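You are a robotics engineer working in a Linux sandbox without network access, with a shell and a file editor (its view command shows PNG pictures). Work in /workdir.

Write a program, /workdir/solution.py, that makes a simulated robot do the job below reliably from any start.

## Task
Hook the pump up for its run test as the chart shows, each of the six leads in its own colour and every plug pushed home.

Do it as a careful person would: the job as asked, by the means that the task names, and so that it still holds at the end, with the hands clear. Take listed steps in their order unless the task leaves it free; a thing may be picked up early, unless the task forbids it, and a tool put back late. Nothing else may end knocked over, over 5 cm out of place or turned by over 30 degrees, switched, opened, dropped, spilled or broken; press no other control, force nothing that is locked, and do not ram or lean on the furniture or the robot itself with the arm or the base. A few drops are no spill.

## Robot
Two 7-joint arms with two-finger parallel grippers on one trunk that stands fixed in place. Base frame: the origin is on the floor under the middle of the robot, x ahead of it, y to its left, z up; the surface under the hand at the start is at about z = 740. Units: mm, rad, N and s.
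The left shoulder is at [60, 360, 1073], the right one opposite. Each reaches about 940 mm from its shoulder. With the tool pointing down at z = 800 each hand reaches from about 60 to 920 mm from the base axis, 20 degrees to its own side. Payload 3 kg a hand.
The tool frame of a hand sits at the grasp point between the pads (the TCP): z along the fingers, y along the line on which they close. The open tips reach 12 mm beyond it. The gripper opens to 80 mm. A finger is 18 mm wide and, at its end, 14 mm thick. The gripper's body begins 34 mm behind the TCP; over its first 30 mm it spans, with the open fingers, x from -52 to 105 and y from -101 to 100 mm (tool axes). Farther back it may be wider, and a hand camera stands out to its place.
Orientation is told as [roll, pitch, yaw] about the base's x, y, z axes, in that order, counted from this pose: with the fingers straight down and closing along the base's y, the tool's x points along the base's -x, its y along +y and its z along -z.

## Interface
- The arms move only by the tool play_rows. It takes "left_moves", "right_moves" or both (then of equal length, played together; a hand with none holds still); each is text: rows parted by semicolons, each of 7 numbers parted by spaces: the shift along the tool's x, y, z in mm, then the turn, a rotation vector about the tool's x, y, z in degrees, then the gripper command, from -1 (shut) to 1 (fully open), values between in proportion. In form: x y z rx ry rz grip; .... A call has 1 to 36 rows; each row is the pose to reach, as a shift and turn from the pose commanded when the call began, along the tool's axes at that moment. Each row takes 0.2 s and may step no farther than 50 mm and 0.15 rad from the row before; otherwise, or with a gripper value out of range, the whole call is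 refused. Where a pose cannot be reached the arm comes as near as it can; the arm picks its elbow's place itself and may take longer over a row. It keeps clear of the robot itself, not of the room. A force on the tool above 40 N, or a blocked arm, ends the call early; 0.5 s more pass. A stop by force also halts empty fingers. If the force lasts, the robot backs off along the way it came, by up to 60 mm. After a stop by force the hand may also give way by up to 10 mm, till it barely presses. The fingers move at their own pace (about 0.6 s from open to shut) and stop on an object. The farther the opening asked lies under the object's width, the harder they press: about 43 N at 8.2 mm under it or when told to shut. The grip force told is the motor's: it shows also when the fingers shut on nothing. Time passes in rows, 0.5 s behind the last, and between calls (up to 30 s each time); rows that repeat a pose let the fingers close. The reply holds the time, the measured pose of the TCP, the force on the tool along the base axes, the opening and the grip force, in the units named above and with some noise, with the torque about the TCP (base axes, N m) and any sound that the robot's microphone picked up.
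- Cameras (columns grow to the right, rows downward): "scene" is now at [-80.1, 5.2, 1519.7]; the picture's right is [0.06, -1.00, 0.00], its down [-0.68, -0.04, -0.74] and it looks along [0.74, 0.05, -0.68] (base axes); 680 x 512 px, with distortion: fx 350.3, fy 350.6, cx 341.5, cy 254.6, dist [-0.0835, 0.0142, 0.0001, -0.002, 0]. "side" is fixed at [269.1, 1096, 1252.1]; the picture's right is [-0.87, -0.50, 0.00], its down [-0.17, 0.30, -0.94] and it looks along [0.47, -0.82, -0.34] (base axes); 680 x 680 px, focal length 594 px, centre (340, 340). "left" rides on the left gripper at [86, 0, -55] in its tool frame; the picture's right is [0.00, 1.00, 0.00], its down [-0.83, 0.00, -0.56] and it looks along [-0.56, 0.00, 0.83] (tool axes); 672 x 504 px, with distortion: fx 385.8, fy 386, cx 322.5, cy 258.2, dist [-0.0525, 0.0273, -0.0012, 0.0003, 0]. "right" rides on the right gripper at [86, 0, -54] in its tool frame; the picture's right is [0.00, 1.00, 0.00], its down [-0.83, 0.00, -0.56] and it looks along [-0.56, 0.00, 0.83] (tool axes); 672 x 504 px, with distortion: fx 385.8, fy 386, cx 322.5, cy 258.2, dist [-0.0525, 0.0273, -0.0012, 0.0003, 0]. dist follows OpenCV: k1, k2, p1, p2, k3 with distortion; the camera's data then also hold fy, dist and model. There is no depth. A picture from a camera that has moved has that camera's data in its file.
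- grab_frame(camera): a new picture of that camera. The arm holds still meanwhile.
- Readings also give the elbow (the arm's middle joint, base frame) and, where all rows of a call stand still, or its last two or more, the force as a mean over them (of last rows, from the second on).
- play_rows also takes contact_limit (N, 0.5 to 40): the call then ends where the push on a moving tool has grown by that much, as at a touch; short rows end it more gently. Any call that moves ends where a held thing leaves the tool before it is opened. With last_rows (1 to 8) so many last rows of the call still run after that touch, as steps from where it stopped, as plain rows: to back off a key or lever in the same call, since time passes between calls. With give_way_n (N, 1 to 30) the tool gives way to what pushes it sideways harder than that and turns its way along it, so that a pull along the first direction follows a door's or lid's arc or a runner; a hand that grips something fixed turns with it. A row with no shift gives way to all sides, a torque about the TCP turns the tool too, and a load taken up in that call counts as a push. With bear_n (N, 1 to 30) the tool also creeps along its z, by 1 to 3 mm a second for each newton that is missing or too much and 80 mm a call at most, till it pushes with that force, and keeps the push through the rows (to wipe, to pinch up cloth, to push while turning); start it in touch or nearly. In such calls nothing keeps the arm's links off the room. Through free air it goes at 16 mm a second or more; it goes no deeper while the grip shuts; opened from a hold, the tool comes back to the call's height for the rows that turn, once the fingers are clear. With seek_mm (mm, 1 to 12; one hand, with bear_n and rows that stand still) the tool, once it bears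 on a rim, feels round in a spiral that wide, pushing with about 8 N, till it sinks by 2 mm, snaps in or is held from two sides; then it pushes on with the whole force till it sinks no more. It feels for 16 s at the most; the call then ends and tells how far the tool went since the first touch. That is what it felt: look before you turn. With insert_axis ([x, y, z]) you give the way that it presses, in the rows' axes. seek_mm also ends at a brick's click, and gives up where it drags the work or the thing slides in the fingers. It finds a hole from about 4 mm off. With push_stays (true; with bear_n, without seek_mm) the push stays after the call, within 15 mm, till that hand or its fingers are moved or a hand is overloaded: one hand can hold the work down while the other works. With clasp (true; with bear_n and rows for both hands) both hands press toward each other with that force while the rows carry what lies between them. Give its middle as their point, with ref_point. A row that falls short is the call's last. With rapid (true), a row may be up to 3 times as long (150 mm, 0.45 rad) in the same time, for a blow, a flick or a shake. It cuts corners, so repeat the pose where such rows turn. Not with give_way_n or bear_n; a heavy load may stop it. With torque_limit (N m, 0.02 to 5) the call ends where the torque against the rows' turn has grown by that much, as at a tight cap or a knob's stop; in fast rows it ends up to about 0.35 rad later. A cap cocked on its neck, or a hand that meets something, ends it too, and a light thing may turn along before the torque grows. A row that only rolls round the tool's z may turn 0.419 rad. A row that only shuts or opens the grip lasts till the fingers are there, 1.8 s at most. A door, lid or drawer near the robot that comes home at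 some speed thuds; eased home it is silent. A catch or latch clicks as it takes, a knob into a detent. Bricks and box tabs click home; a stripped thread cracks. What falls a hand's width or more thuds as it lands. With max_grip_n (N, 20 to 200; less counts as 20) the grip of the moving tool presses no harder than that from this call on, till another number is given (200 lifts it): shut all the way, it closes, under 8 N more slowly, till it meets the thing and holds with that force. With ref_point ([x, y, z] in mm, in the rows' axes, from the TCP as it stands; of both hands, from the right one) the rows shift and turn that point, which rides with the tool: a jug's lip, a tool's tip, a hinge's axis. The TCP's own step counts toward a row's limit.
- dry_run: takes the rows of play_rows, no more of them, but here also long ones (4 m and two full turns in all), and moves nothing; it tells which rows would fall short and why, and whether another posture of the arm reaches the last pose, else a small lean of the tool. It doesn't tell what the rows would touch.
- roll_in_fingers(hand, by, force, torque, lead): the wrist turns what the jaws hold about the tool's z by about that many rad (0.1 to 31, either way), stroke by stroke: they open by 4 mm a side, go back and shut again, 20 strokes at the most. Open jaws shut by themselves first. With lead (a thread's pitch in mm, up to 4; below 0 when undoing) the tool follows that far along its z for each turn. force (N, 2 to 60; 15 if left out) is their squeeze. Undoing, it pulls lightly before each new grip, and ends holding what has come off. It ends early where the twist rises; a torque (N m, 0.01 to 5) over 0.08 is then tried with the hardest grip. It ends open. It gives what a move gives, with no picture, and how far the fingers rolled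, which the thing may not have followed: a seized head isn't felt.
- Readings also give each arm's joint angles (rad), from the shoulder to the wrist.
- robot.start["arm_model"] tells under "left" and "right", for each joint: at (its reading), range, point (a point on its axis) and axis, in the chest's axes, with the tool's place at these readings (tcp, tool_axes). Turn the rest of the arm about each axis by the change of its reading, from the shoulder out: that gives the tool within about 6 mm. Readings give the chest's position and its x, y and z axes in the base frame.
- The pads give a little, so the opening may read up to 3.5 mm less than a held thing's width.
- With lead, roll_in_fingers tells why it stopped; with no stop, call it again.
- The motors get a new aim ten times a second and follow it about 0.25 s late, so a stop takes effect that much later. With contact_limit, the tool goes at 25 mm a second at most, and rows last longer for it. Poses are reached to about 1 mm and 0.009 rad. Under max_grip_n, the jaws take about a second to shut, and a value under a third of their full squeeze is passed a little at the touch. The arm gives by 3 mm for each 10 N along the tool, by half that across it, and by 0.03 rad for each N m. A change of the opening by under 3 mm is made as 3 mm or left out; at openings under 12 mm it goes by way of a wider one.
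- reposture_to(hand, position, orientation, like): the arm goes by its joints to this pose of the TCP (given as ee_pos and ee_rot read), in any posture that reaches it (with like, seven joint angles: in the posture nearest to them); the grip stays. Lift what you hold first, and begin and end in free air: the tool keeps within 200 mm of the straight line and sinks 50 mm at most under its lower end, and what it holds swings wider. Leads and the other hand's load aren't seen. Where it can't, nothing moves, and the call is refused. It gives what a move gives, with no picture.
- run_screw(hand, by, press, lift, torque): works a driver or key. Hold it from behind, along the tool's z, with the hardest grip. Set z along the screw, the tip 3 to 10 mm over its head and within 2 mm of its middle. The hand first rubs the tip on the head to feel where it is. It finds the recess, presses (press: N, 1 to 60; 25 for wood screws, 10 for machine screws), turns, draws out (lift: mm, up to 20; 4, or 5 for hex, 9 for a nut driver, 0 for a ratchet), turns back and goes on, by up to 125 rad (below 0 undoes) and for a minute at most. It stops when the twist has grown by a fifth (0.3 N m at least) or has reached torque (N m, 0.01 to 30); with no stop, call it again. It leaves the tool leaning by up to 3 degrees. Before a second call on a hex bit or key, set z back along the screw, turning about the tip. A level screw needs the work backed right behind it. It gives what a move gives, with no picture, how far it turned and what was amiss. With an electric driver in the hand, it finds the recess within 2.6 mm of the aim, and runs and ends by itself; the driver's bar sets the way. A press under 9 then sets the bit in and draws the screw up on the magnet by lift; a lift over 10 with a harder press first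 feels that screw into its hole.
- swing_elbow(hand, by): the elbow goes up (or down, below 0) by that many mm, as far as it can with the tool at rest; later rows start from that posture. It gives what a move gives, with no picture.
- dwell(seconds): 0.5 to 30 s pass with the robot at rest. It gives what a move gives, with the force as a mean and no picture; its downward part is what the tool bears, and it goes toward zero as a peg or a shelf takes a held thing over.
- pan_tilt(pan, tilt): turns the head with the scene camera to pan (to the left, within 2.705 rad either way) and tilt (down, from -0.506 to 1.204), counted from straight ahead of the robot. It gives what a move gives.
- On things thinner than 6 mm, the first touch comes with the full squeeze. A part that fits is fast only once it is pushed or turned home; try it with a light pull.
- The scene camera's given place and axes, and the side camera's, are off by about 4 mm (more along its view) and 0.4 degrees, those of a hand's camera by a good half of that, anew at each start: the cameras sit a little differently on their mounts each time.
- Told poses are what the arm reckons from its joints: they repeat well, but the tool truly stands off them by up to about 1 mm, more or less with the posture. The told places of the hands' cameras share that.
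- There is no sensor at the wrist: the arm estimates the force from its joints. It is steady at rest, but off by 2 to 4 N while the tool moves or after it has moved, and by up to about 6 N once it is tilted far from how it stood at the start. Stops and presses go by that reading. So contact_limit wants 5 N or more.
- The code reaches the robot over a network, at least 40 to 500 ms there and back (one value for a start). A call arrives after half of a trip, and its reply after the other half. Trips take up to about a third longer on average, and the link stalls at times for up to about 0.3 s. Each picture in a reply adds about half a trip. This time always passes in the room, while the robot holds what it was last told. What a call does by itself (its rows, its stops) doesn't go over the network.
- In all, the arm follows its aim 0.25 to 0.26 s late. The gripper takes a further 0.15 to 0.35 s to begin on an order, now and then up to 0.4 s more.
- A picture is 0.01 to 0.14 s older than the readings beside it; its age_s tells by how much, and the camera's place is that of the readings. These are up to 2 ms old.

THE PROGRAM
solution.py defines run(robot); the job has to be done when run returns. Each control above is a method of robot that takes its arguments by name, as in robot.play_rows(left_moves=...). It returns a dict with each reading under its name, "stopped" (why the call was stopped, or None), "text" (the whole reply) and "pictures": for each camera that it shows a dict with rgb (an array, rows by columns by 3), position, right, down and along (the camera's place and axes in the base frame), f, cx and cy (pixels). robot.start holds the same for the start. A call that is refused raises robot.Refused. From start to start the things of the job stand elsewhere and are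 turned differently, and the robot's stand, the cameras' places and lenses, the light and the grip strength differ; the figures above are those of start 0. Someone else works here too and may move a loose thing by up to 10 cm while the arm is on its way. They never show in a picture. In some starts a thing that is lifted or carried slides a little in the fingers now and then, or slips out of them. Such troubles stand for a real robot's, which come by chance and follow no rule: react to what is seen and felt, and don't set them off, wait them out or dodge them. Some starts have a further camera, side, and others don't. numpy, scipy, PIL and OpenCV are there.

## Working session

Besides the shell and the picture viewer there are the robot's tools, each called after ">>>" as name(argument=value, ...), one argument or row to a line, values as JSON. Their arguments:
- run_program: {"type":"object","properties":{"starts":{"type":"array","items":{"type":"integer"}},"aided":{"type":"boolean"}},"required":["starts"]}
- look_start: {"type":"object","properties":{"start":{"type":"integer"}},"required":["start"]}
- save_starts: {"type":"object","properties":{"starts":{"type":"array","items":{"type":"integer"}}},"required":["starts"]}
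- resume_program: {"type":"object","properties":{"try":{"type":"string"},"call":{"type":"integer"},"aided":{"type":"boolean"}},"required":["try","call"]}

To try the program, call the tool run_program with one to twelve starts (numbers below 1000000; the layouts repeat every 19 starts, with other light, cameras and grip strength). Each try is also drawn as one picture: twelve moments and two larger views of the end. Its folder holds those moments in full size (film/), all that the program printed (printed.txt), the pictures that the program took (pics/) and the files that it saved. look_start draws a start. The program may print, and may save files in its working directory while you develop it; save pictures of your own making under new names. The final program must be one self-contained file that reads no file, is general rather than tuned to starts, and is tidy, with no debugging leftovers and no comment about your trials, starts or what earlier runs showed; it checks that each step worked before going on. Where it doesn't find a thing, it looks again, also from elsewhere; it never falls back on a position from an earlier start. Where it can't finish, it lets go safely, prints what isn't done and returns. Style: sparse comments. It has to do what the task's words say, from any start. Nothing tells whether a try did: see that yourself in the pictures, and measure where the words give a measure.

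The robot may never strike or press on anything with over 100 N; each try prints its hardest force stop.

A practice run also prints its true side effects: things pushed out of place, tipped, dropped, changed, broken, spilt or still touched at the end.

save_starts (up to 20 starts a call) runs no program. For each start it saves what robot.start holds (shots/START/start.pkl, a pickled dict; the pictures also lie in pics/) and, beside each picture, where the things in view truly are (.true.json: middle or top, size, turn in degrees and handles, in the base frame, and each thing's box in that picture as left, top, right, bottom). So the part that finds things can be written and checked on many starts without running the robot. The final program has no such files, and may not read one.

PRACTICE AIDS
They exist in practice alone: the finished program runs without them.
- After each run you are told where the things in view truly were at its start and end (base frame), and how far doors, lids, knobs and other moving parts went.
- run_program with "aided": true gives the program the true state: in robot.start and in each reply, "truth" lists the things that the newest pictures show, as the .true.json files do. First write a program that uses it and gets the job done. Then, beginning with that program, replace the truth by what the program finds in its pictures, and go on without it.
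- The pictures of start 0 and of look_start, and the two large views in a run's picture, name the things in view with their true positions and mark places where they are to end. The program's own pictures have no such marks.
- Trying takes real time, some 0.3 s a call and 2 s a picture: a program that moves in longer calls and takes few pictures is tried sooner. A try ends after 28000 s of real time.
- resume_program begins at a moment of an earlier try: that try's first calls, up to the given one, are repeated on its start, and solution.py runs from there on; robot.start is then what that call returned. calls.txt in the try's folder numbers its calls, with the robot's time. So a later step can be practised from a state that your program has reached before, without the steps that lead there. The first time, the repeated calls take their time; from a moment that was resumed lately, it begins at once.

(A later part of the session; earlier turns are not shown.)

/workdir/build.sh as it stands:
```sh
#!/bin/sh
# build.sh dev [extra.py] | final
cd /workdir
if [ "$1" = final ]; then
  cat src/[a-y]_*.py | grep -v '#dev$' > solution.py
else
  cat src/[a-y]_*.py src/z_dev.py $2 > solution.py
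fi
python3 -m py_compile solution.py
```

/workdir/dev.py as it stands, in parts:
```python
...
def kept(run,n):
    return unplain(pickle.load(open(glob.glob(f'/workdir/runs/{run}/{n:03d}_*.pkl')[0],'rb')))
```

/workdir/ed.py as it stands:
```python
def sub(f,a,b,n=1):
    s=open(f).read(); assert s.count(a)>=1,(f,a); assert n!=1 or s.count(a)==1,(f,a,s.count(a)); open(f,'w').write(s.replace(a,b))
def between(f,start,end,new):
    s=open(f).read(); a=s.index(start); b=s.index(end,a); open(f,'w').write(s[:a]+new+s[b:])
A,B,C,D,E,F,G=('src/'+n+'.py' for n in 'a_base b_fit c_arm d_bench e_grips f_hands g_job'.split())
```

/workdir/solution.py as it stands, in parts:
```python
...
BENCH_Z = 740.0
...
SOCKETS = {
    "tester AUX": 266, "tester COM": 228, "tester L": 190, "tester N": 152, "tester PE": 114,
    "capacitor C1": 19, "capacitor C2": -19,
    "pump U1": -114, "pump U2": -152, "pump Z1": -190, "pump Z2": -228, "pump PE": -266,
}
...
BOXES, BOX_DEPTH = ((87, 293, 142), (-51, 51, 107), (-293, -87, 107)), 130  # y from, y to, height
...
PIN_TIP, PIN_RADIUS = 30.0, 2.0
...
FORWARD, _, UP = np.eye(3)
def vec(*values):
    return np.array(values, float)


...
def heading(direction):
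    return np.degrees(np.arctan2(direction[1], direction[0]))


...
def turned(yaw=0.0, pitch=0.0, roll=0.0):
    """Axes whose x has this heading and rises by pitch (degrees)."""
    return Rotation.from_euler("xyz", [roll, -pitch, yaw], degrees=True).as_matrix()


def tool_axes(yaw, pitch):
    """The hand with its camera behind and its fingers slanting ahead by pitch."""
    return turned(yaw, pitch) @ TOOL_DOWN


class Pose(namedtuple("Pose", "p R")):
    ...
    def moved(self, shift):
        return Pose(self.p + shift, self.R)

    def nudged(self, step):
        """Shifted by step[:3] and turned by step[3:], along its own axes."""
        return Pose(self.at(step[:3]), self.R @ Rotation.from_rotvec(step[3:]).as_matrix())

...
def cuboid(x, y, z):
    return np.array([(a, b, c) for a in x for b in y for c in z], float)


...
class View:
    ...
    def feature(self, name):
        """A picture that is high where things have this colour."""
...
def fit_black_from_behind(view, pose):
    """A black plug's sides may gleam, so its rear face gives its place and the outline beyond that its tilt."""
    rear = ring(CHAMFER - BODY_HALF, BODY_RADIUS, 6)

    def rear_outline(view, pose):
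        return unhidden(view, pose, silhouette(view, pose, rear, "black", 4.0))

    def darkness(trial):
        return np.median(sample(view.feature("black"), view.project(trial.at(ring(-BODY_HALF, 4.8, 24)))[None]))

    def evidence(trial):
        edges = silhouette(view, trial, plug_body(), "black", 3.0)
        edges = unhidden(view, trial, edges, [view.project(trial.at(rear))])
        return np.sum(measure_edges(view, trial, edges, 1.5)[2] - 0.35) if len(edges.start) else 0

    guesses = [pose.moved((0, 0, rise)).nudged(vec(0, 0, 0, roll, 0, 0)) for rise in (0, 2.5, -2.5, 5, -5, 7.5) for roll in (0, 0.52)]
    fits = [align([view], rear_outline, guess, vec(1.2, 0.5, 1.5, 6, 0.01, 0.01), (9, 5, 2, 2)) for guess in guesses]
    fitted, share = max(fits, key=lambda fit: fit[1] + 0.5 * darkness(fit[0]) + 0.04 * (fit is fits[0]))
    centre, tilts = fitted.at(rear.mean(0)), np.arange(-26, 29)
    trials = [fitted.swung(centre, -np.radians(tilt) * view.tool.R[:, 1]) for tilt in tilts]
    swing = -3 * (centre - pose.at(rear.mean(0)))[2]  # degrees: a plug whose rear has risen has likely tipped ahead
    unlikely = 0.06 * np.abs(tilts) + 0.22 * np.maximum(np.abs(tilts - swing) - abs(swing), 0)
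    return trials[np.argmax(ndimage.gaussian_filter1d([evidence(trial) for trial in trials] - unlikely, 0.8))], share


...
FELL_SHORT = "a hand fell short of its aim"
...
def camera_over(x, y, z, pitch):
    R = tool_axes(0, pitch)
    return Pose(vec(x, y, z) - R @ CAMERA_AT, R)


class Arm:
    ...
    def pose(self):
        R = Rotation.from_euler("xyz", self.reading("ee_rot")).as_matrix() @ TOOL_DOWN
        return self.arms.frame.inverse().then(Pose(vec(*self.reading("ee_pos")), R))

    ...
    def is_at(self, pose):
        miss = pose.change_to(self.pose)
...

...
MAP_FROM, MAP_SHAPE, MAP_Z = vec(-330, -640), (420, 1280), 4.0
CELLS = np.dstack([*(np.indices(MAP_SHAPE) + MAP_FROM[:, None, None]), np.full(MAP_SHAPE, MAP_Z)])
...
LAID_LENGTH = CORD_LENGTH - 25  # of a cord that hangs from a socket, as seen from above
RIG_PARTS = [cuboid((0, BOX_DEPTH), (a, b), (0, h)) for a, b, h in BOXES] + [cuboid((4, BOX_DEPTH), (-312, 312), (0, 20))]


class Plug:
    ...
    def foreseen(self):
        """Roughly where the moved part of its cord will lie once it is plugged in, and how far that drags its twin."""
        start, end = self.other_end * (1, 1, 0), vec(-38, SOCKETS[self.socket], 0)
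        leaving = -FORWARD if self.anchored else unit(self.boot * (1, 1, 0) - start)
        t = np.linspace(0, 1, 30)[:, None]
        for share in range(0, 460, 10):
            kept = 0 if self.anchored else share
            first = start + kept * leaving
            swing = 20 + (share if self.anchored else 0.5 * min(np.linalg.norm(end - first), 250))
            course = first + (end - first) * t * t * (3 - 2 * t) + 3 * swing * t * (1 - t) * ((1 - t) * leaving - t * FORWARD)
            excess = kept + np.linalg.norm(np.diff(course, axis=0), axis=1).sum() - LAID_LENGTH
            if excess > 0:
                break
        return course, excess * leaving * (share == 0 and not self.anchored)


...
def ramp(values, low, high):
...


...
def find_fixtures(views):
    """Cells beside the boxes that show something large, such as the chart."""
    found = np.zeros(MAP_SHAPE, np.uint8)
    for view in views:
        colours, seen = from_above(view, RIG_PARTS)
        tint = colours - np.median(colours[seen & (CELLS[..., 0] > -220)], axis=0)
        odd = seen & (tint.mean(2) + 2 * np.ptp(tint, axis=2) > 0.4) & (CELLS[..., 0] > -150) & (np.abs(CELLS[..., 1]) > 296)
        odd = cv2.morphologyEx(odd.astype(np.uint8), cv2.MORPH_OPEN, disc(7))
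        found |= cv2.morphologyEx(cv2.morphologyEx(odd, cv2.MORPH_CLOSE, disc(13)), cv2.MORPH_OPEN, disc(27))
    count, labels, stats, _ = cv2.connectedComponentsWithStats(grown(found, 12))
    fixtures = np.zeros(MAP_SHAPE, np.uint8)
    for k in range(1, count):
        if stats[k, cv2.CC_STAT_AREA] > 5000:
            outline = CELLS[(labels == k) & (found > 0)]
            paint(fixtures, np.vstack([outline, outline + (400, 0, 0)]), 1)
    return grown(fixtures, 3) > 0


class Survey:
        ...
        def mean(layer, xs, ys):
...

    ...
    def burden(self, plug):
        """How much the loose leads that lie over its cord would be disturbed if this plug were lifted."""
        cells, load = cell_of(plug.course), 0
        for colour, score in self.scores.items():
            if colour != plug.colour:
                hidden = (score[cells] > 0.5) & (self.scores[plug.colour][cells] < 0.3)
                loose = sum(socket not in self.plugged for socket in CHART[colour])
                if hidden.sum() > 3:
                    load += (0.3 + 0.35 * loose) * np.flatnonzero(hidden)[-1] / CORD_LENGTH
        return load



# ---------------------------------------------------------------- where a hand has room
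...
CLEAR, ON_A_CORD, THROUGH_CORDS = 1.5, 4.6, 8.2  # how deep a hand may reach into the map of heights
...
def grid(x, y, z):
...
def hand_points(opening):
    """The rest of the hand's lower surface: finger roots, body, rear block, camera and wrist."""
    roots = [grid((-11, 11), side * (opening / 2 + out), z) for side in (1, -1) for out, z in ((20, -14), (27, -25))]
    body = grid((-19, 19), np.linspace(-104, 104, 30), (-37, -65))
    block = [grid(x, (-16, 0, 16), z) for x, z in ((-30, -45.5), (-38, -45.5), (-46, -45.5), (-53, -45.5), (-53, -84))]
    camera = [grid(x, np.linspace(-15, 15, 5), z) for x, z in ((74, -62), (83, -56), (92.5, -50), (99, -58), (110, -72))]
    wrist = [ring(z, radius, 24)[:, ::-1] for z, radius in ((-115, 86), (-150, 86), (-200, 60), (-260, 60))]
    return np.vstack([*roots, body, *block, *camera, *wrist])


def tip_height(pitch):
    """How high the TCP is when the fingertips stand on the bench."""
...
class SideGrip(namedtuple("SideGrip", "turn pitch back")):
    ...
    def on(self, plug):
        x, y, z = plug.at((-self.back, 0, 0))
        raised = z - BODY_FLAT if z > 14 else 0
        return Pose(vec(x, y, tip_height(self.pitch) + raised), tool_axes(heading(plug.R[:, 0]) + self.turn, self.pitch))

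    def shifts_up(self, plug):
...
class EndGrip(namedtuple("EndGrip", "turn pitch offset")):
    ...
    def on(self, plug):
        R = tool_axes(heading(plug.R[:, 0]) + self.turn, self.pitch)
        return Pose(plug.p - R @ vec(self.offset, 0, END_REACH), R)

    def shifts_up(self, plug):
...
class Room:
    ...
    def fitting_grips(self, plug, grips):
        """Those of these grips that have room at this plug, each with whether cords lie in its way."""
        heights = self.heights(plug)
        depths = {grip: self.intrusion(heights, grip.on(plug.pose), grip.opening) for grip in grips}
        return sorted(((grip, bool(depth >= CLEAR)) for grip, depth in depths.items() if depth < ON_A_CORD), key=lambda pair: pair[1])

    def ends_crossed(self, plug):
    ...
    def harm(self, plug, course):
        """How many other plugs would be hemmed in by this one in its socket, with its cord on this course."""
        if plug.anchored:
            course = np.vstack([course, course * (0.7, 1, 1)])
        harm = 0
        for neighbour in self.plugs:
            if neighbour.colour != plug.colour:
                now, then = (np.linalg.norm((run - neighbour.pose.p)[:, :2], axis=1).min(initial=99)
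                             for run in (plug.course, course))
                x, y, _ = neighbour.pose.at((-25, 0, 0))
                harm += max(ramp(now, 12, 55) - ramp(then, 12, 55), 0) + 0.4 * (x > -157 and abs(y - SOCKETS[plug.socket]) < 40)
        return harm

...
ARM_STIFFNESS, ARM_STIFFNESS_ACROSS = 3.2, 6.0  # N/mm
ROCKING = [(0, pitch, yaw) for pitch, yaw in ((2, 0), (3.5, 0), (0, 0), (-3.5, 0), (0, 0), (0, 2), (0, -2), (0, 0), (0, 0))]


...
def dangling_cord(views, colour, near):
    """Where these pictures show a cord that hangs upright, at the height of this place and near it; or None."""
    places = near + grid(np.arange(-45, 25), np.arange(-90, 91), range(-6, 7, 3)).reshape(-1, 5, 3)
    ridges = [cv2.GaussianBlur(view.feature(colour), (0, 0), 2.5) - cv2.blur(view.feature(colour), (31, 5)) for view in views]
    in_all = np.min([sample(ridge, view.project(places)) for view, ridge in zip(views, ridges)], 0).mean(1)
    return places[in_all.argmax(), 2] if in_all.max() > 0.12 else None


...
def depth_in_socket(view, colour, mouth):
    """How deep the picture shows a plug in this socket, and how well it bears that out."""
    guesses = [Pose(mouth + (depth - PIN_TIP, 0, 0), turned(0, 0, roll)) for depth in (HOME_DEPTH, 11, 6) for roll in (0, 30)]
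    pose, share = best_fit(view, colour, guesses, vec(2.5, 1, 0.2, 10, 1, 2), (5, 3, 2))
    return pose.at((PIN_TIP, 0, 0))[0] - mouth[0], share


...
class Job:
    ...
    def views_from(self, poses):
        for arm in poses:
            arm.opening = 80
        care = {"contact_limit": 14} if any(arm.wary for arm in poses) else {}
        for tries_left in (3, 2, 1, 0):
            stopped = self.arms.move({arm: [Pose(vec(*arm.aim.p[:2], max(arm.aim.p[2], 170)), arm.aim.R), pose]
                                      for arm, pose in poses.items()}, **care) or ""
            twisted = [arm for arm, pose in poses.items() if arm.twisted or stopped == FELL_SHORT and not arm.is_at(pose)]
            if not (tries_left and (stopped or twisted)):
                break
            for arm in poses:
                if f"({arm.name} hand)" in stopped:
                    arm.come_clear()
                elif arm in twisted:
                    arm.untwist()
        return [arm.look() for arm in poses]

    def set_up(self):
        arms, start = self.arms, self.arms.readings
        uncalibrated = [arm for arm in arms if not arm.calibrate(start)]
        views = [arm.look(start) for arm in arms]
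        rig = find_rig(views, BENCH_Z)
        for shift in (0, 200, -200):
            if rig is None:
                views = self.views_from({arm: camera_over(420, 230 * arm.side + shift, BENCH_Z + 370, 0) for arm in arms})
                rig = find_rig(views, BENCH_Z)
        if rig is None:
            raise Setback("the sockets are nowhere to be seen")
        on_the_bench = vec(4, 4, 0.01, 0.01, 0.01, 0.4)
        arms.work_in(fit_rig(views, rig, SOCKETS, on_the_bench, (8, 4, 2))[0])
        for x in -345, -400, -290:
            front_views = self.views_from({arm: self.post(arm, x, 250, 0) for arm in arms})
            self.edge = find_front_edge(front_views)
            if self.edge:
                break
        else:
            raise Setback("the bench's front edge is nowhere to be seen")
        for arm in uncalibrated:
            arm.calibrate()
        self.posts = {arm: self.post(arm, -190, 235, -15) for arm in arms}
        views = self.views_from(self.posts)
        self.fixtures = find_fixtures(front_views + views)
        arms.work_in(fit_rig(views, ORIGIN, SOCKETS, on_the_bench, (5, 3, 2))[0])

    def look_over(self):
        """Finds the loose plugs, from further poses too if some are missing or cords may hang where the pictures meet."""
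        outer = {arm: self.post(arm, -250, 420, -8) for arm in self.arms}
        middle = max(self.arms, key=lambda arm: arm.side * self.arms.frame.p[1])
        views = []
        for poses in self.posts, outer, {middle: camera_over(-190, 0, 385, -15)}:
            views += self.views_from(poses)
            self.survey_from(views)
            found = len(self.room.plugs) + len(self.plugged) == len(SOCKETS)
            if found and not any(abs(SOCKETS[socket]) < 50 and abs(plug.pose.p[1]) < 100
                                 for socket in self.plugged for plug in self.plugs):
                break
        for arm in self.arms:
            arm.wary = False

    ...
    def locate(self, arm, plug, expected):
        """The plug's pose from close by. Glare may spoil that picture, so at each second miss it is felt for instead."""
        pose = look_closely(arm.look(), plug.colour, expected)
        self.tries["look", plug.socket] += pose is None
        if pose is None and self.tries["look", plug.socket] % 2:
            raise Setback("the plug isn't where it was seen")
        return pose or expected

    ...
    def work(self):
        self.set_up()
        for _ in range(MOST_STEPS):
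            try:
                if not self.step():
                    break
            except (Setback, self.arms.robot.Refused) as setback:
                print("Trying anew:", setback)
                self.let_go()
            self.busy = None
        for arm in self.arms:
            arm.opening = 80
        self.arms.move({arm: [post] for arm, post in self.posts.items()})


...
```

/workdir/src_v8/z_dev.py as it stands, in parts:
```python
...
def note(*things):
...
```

```bash
cd /workdir; python3 - <<'E'
from ed import *
sub(B,"""    guesses = [pose.moved((0, 0, rise)).nudged(vec(0, 0, 0, roll, 0, 0)) for rise in (0, 2.5, -2.5, 5, -5, 7.5) for roll in (0, 0.52)]
""","""    guesses = [pose.moved((0, 0, rise)).nudged(vec(0, 0, 0, roll, 0, 0))
               for rise in (0, 2.5, -2.5, 5, -5, 7.5) for roll in (0, 0.52)]
""")
sub(D,"""RIG_PARTS = [cuboid((0, BOX_DEPTH), (a, b), (0, h)) for a, b, h in BOXES] + [cuboid((4, BOX_DEPTH), (-312, 312), (0, 20))]
""","""RAIL = cuboid((4, BOX_DEPTH), (-312, 312), (0, 20))
RIG_PARTS = [cuboid((0, BOX_DEPTH), (low, high), (0, height)) for low, high, height in BOXES] + [RAIL]
""")
sub(D,"""            course = first + (end - first) * t * t * (3 - 2 * t) + 3 * swing * t * (1 - t) * ((1 - t) * leaving - t * FORWARD)
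""","""            bulge = 3 * swing * t * (1 - t) * ((1 - t) * leaving - t * FORWARD)
            course = first + (end - first) * t * t * (3 - 2 * t) + bulge
""")
sub(D,"""    found = np.zeros(MAP_SHAPE, np.uint8)
    for view in views:
""","""    found = np.zeros(MAP_SHAPE, np.uint8)
    beside = (CELLS[..., 0] > -150) & (np.abs(CELLS[..., 1]) > 296)
    for view in views:
""")
sub(D,"""        odd = seen & (tint.mean(2) + 2 * np.ptp(tint, axis=2) > 0.4) & (CELLS[..., 0] > -150) & (np.abs(CELLS[..., 1]) > 296)
""","""        odd = seen & beside & (tint.mean(2) + 2 * np.ptp(tint, axis=2) > 0.4)
""")
sub(D,"""        return load

    notes = []  #dev
""","""        return load
    notes = []  #dev
""")
sub(E,"""    camera = [grid(x, np.linspace(-15, 15, 5), z) for x, z in ((74, -62), (83, -56), (92.5, -50), (99, -58), (110, -72))]
""","""    camera = [grid(x, np.linspace(-15, 15, 5), z)
              for x, z in ((74, -62), (83, -56), (92.5, -50), (99, -58), (110, -72))]
""")
sub(E,"""        return Pose(vec(x, y, tip_height(self.pitch) + raised), tool_axes(heading(plug.R[:, 0]) + self.turn, self.pitch))
""","""        R = tool_axes(heading(plug.R[:, 0]) + self.turn, self.pitch)
        return Pose(vec(x, y, tip_height(self.pitch) + raised), R)
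""")
sub(E,"""        return sorted(((grip, bool(depth >= CLEAR)) for grip, depth in depths.items() if depth < ON_A_CORD), key=lambda pair: pair[1])
""","""        fitting = [(grip, bool(depth >= CLEAR)) for grip, depth in depths.items() if depth < ON_A_CORD]
        return sorted(fitting, key=lambda pair: pair[1])
""")
sub(E,"""                harm += max(ramp(now, 12, 55) - ramp(then, 12, 55), 0) + 0.4 * (x > -157 and abs(y - SOCKETS[plug.socket]) < 40)
""","""                overhung = x > -157 and abs(y - SOCKETS[plug.socket]) < 40
                harm += max(ramp(now, 12, 55) - ramp(then, 12, 55), 0) + 0.4 * overhung
""")
sub(F,"""ROCKING = [(0, pitch, yaw) for pitch, yaw in ((2, 0), (3.5, 0), (0, 0), (-3.5, 0), (0, 0), (0, 2), (0, -2), (0, 0), (0, 0))]
""","""ROCKING = [(0, pitch, 0) for pitch in (2, 3.5, 0, -3.5, 0)] + [(0, 0, yaw) for yaw in (2, -2, 0, 0)]
""")
sub(F,"""    ridges = [cv2.GaussianBlur(view.feature(colour), (0, 0), 2.5) - cv2.blur(view.feature(colour), (31, 5)) for view in views]
""","""    features = [view.feature(colour) for view in views]
    ridges = [cv2.GaussianBlur(feature, (0, 0), 2.5) - cv2.blur(feature, (31, 5)) for feature in features]
""")
sub(F,"""    guesses = [Pose(mouth + (depth - PIN_TIP, 0, 0), turned(0, 0, roll)) for depth in (HOME_DEPTH, 11, 6) for roll in (0, 30)]
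""","""    guesses = [Pose(mouth + (depth - PIN_TIP, 0, 0), turned(0, 0, roll))
               for depth in (HOME_DEPTH, 11, 6) for roll in (0, 30)]
""")
sub(G,"""            twisted = [arm for arm, pose in poses.items() if arm.twisted or stopped == FELL_SHORT and not arm.is_at(pose)]
""","""            twisted = [arm for arm in poses if arm.twisted or stopped == FELL_SHORT and not arm.is_at(poses[arm])]
""")
sub(G,"""                views = self.views_from({arm: camera_over(420, 230 * arm.side + shift, BENCH_Z + 370, 0) for arm in arms})
""","""                views = self.views_from({arm: camera_over(420, 230 * arm.side + shift, BENCH_Z + 370, 0)
                                         for arm in arms})
""")
sub(G,'''"""Finds the loose plugs, from further poses too if some are missing or cords may hang where the pictures meet."""''',
'''"""Finds the loose plugs; from further poses too if some are missing or cords hang where the pictures meet."""''')
sub(G,'''"""The plug's pose from close by. Glare may spoil that picture, so at each second miss it is felt for instead."""''',
'''"""The plug's pose from close by. Glare may spoil that picture, so at each second miss the survey's is kept."""''')
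sub(G,"""            except (Setback, self.arms.robot.Refused) as setback:
                print("Trying anew:", setback)
                note("SETBACK", setback)  #dev
""","""            except (Setback, self.arms.robot.Refused, ValueError, IndexError) as setback:
                print("Trying anew:", setback)
                note("SETBACK", setback, "" if isinstance(setback, Setback) else __import__("traceback").format_exc())  #dev
""")
E
./build.sh final; python3 t_tidy.py; sed -n '880,893p' solution.py; tail -45 solution.py
```

```text
used once: [] ['__iter__'] []
unused in pad_outline {'pose'}
unused in fitted_to {'plug'}
unused in shifts_up {'plug'}
1871 lines; >120: []
triple blanks [] dev words []
            plug.other_end = plug.twin.boot if plug.twin else ends[0]
            plug.course = self.trace(colour, plug.other_end, plug.boot)
        return plugs

    def burden(self, plug):
        """How much the loose leads that lie over its cord would be disturbed if this plug were lifted."""
        cells, load = cell_of(plug.course), 0
        for colour, score in self.scores.items():
            if colour != plug.colour:
                hidden = (score[cells] > 0.5) & (self.scores[plug.colour][cells] < 0.3)
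                loose = sum(socket not in self.plugged for socket in CHART[colour])
                if hidden.sum() > 3:
                    load += (0.3 + 0.35 * loose) * np.flatnonzero(hidden)[-1] / CORD_LENGTH
        return load
        arm.come_clear()

    def step(self):
        """Does the next thing that needs doing; tells whether there was one."""
        self.look_over()
        self.plan_grips()
        for _, action, plug in self.choices():
            key = action.__name__, plug.socket
            if self.tries[key] < MOST_TRIES:
                self.tries[key] += 1
                try:
                    if action(plug):
                        return True
                except Setback:
                    self.misses[plug.socket] += 1
                    raise
                self.tries[key] -= 1
        doubtful = self.inspect()
        for socket, (mouth, depth) in doubtful.items():
            self.mend(socket, mouth, depth)
        return bool(doubtful)

    def work(self):
        self.set_up()
        for _ in range(MOST_STEPS):
            try:
                if not self.step():
                    break
            except (Setback, self.arms.robot.Refused, ValueError, IndexError) as setback:
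                print("Trying anew:", setback)
                self.let_go()
            self.busy = None
        for arm in self.arms:
            arm.opening = 80
        self.arms.move({arm: [post] for arm, post in self.posts.items()})


def run(robot):
    job = Job(robot)
    try:
        job.work()
    except (Setback, robot.Refused) as setback:
        print("Stopped:", setback)
    undone = [f"{COLOUR_OF[socket]} plug in {socket}" for socket in SOCKETS if not job.plugged.get(socket)]
    print("Not done: " + ", ".join(undone) if undone else "All six leads are plugged home.")
```

```bash
cd /workdir; rm -rf src_v8; cp -r src src_v8; python3 -m pyflakes solution.py 2>&1 | head; cat t_fake.py | head -40; ls runs/026_start20/*survey.pkl | head -3
```

```text
python3.13: No module named pyflakes
from dev import *
import dev, time, re
from t_ik import Kin
class Stop(Exception): pass
class Fake:
    class Refused(Exception): pass
    def __init__(s,shift):
        s.start=pickle.load(open('shots/0/start.pkl','rb')); s.r=dict(s.start); s.r['stopped']=None; s.r['text']=''
        s.kin={h:Kin(s.start['arm_model'][h],vec(0,0,1073)) for h in HANDS}; s.dry=0
    def pose(s,h):
        return Pose(vec(*s.r[h+'_ee_pos']),Rotation.from_euler('xyz',s.r[h+'_ee_rot']).as_matrix()@TOOL_DOWN)
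    def rows(s,h,text):
        P=s.pose(h); out=[]
        for r in text.split(';'):
            v=np.array(r.split(),float); out.append(P.nudged(np.append(v[:3],np.radians(v[3:6]))))
        return out
    def play_rows(s,**kw):
        for h in HANDS:
            if h+'_moves' in kw:
                rows=s.rows(h,kw[h+'_moves']); assert len(rows)<=36
                last=s.pose(h)
                for r in rows:
                    c=last.change_to(r); assert np.linalg.norm(c[:3])<50.01 and np.linalg.norm(c[3:])<.1501,c; last=r
                s.r[h+'_ee_pos']=last.p.tolist(); s.r[h+'_ee_rot']=Rotation.from_matrix(last.R@TOOL_DOWN).as_euler('xyz').tolist()
        return dict(s.r)
    def dry_run(s,**kw):
        s.dry+=1
        assert len(kw['left_moves'].split(';'))==len(kw['right_moves'].split(';'))<=36
        for h in HANDS:
            if h+'_moves' in kw:
                q=None
                for r in s.rows(h,kw[h+'_moves']):
                    q,ok,_=s.kin[h].ik(r,q)
                    if not ok: return {h+' hand would fall short':1}
        return {}
    def grab_frame(s,**kw): raise Stop()
def fmt(x):
    if isinstance(x,Pose): return f'{x.p.round().tolist()}{ypr(x.R)[:2].tolist()}'
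    if isinstance(x,np.ndarray): return str(x.round().tolist())
    if isinstance(x,(float,np.floating)): return f'{x:.2f}'
runs/026_start20/002_survey.pkl
runs/026_start20/004_survey.pkl
runs/026_start20/006_survey.pkl
```

```bash
cd /workdir; timeout 300 python3 t_fake.py 026_start20 2 4 2>&1 | tail -8 | cut -c1-200; python3 - <<'E'
import builtins,symtable
src=open('solution.py').read()
top=symtable.symtable(src,'s','exec'); g={s.get_name() for s in top.get_symbols() if s.is_assigned() or s.is_imported() or s.is_namespace()}
def walk(t):
    for s in t.get_symbols():
        if s.is_global() and s.is_referenced() and s.get_name() not in g and not hasattr(builtins,s.get_name()): print('undefined',t.get_name(),s.get_name())
    for c in t.get_children(): walk(c)
walk(top); print('checked')
E
grep -c -E "note\(|keep\(|#dev|open\(|pickle" solution.py
```

```text
    RELAY  white right [-72.0, -244.0, 6.0][-88.6, 0.0] to [-217.0, -240.0, 6.0][-84.0, -0.0] EndGrip(turn=90, pitch=30, offset=4)
    -> began 0.3s dry 3
0.3 relay red [-71.0, 166.0, 6.0][111.4, 0.0] tester L
    RELAY  red left [-71.0, 166.0, 6.0][111.4, 0.0] to [-133.0, 168.0, 6.0][84.0, -0.0] EndGrip(turn=-90, pitch=30, offset=4)
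    -> began 0.3s dry 3
0.4 relay red [-63.0, -381.0, 6.0][-94.2, 0.0] pump U1
    RELAY  red right [-63.0, -381.0, 6.0][-94.2, 0.0] to [-139.0, -384.0, 6.0][-84.0, -0.0] SideGrip(turn=180, pitch=0, back=0)
    -> began 0.4s dry 9
checked
0
```

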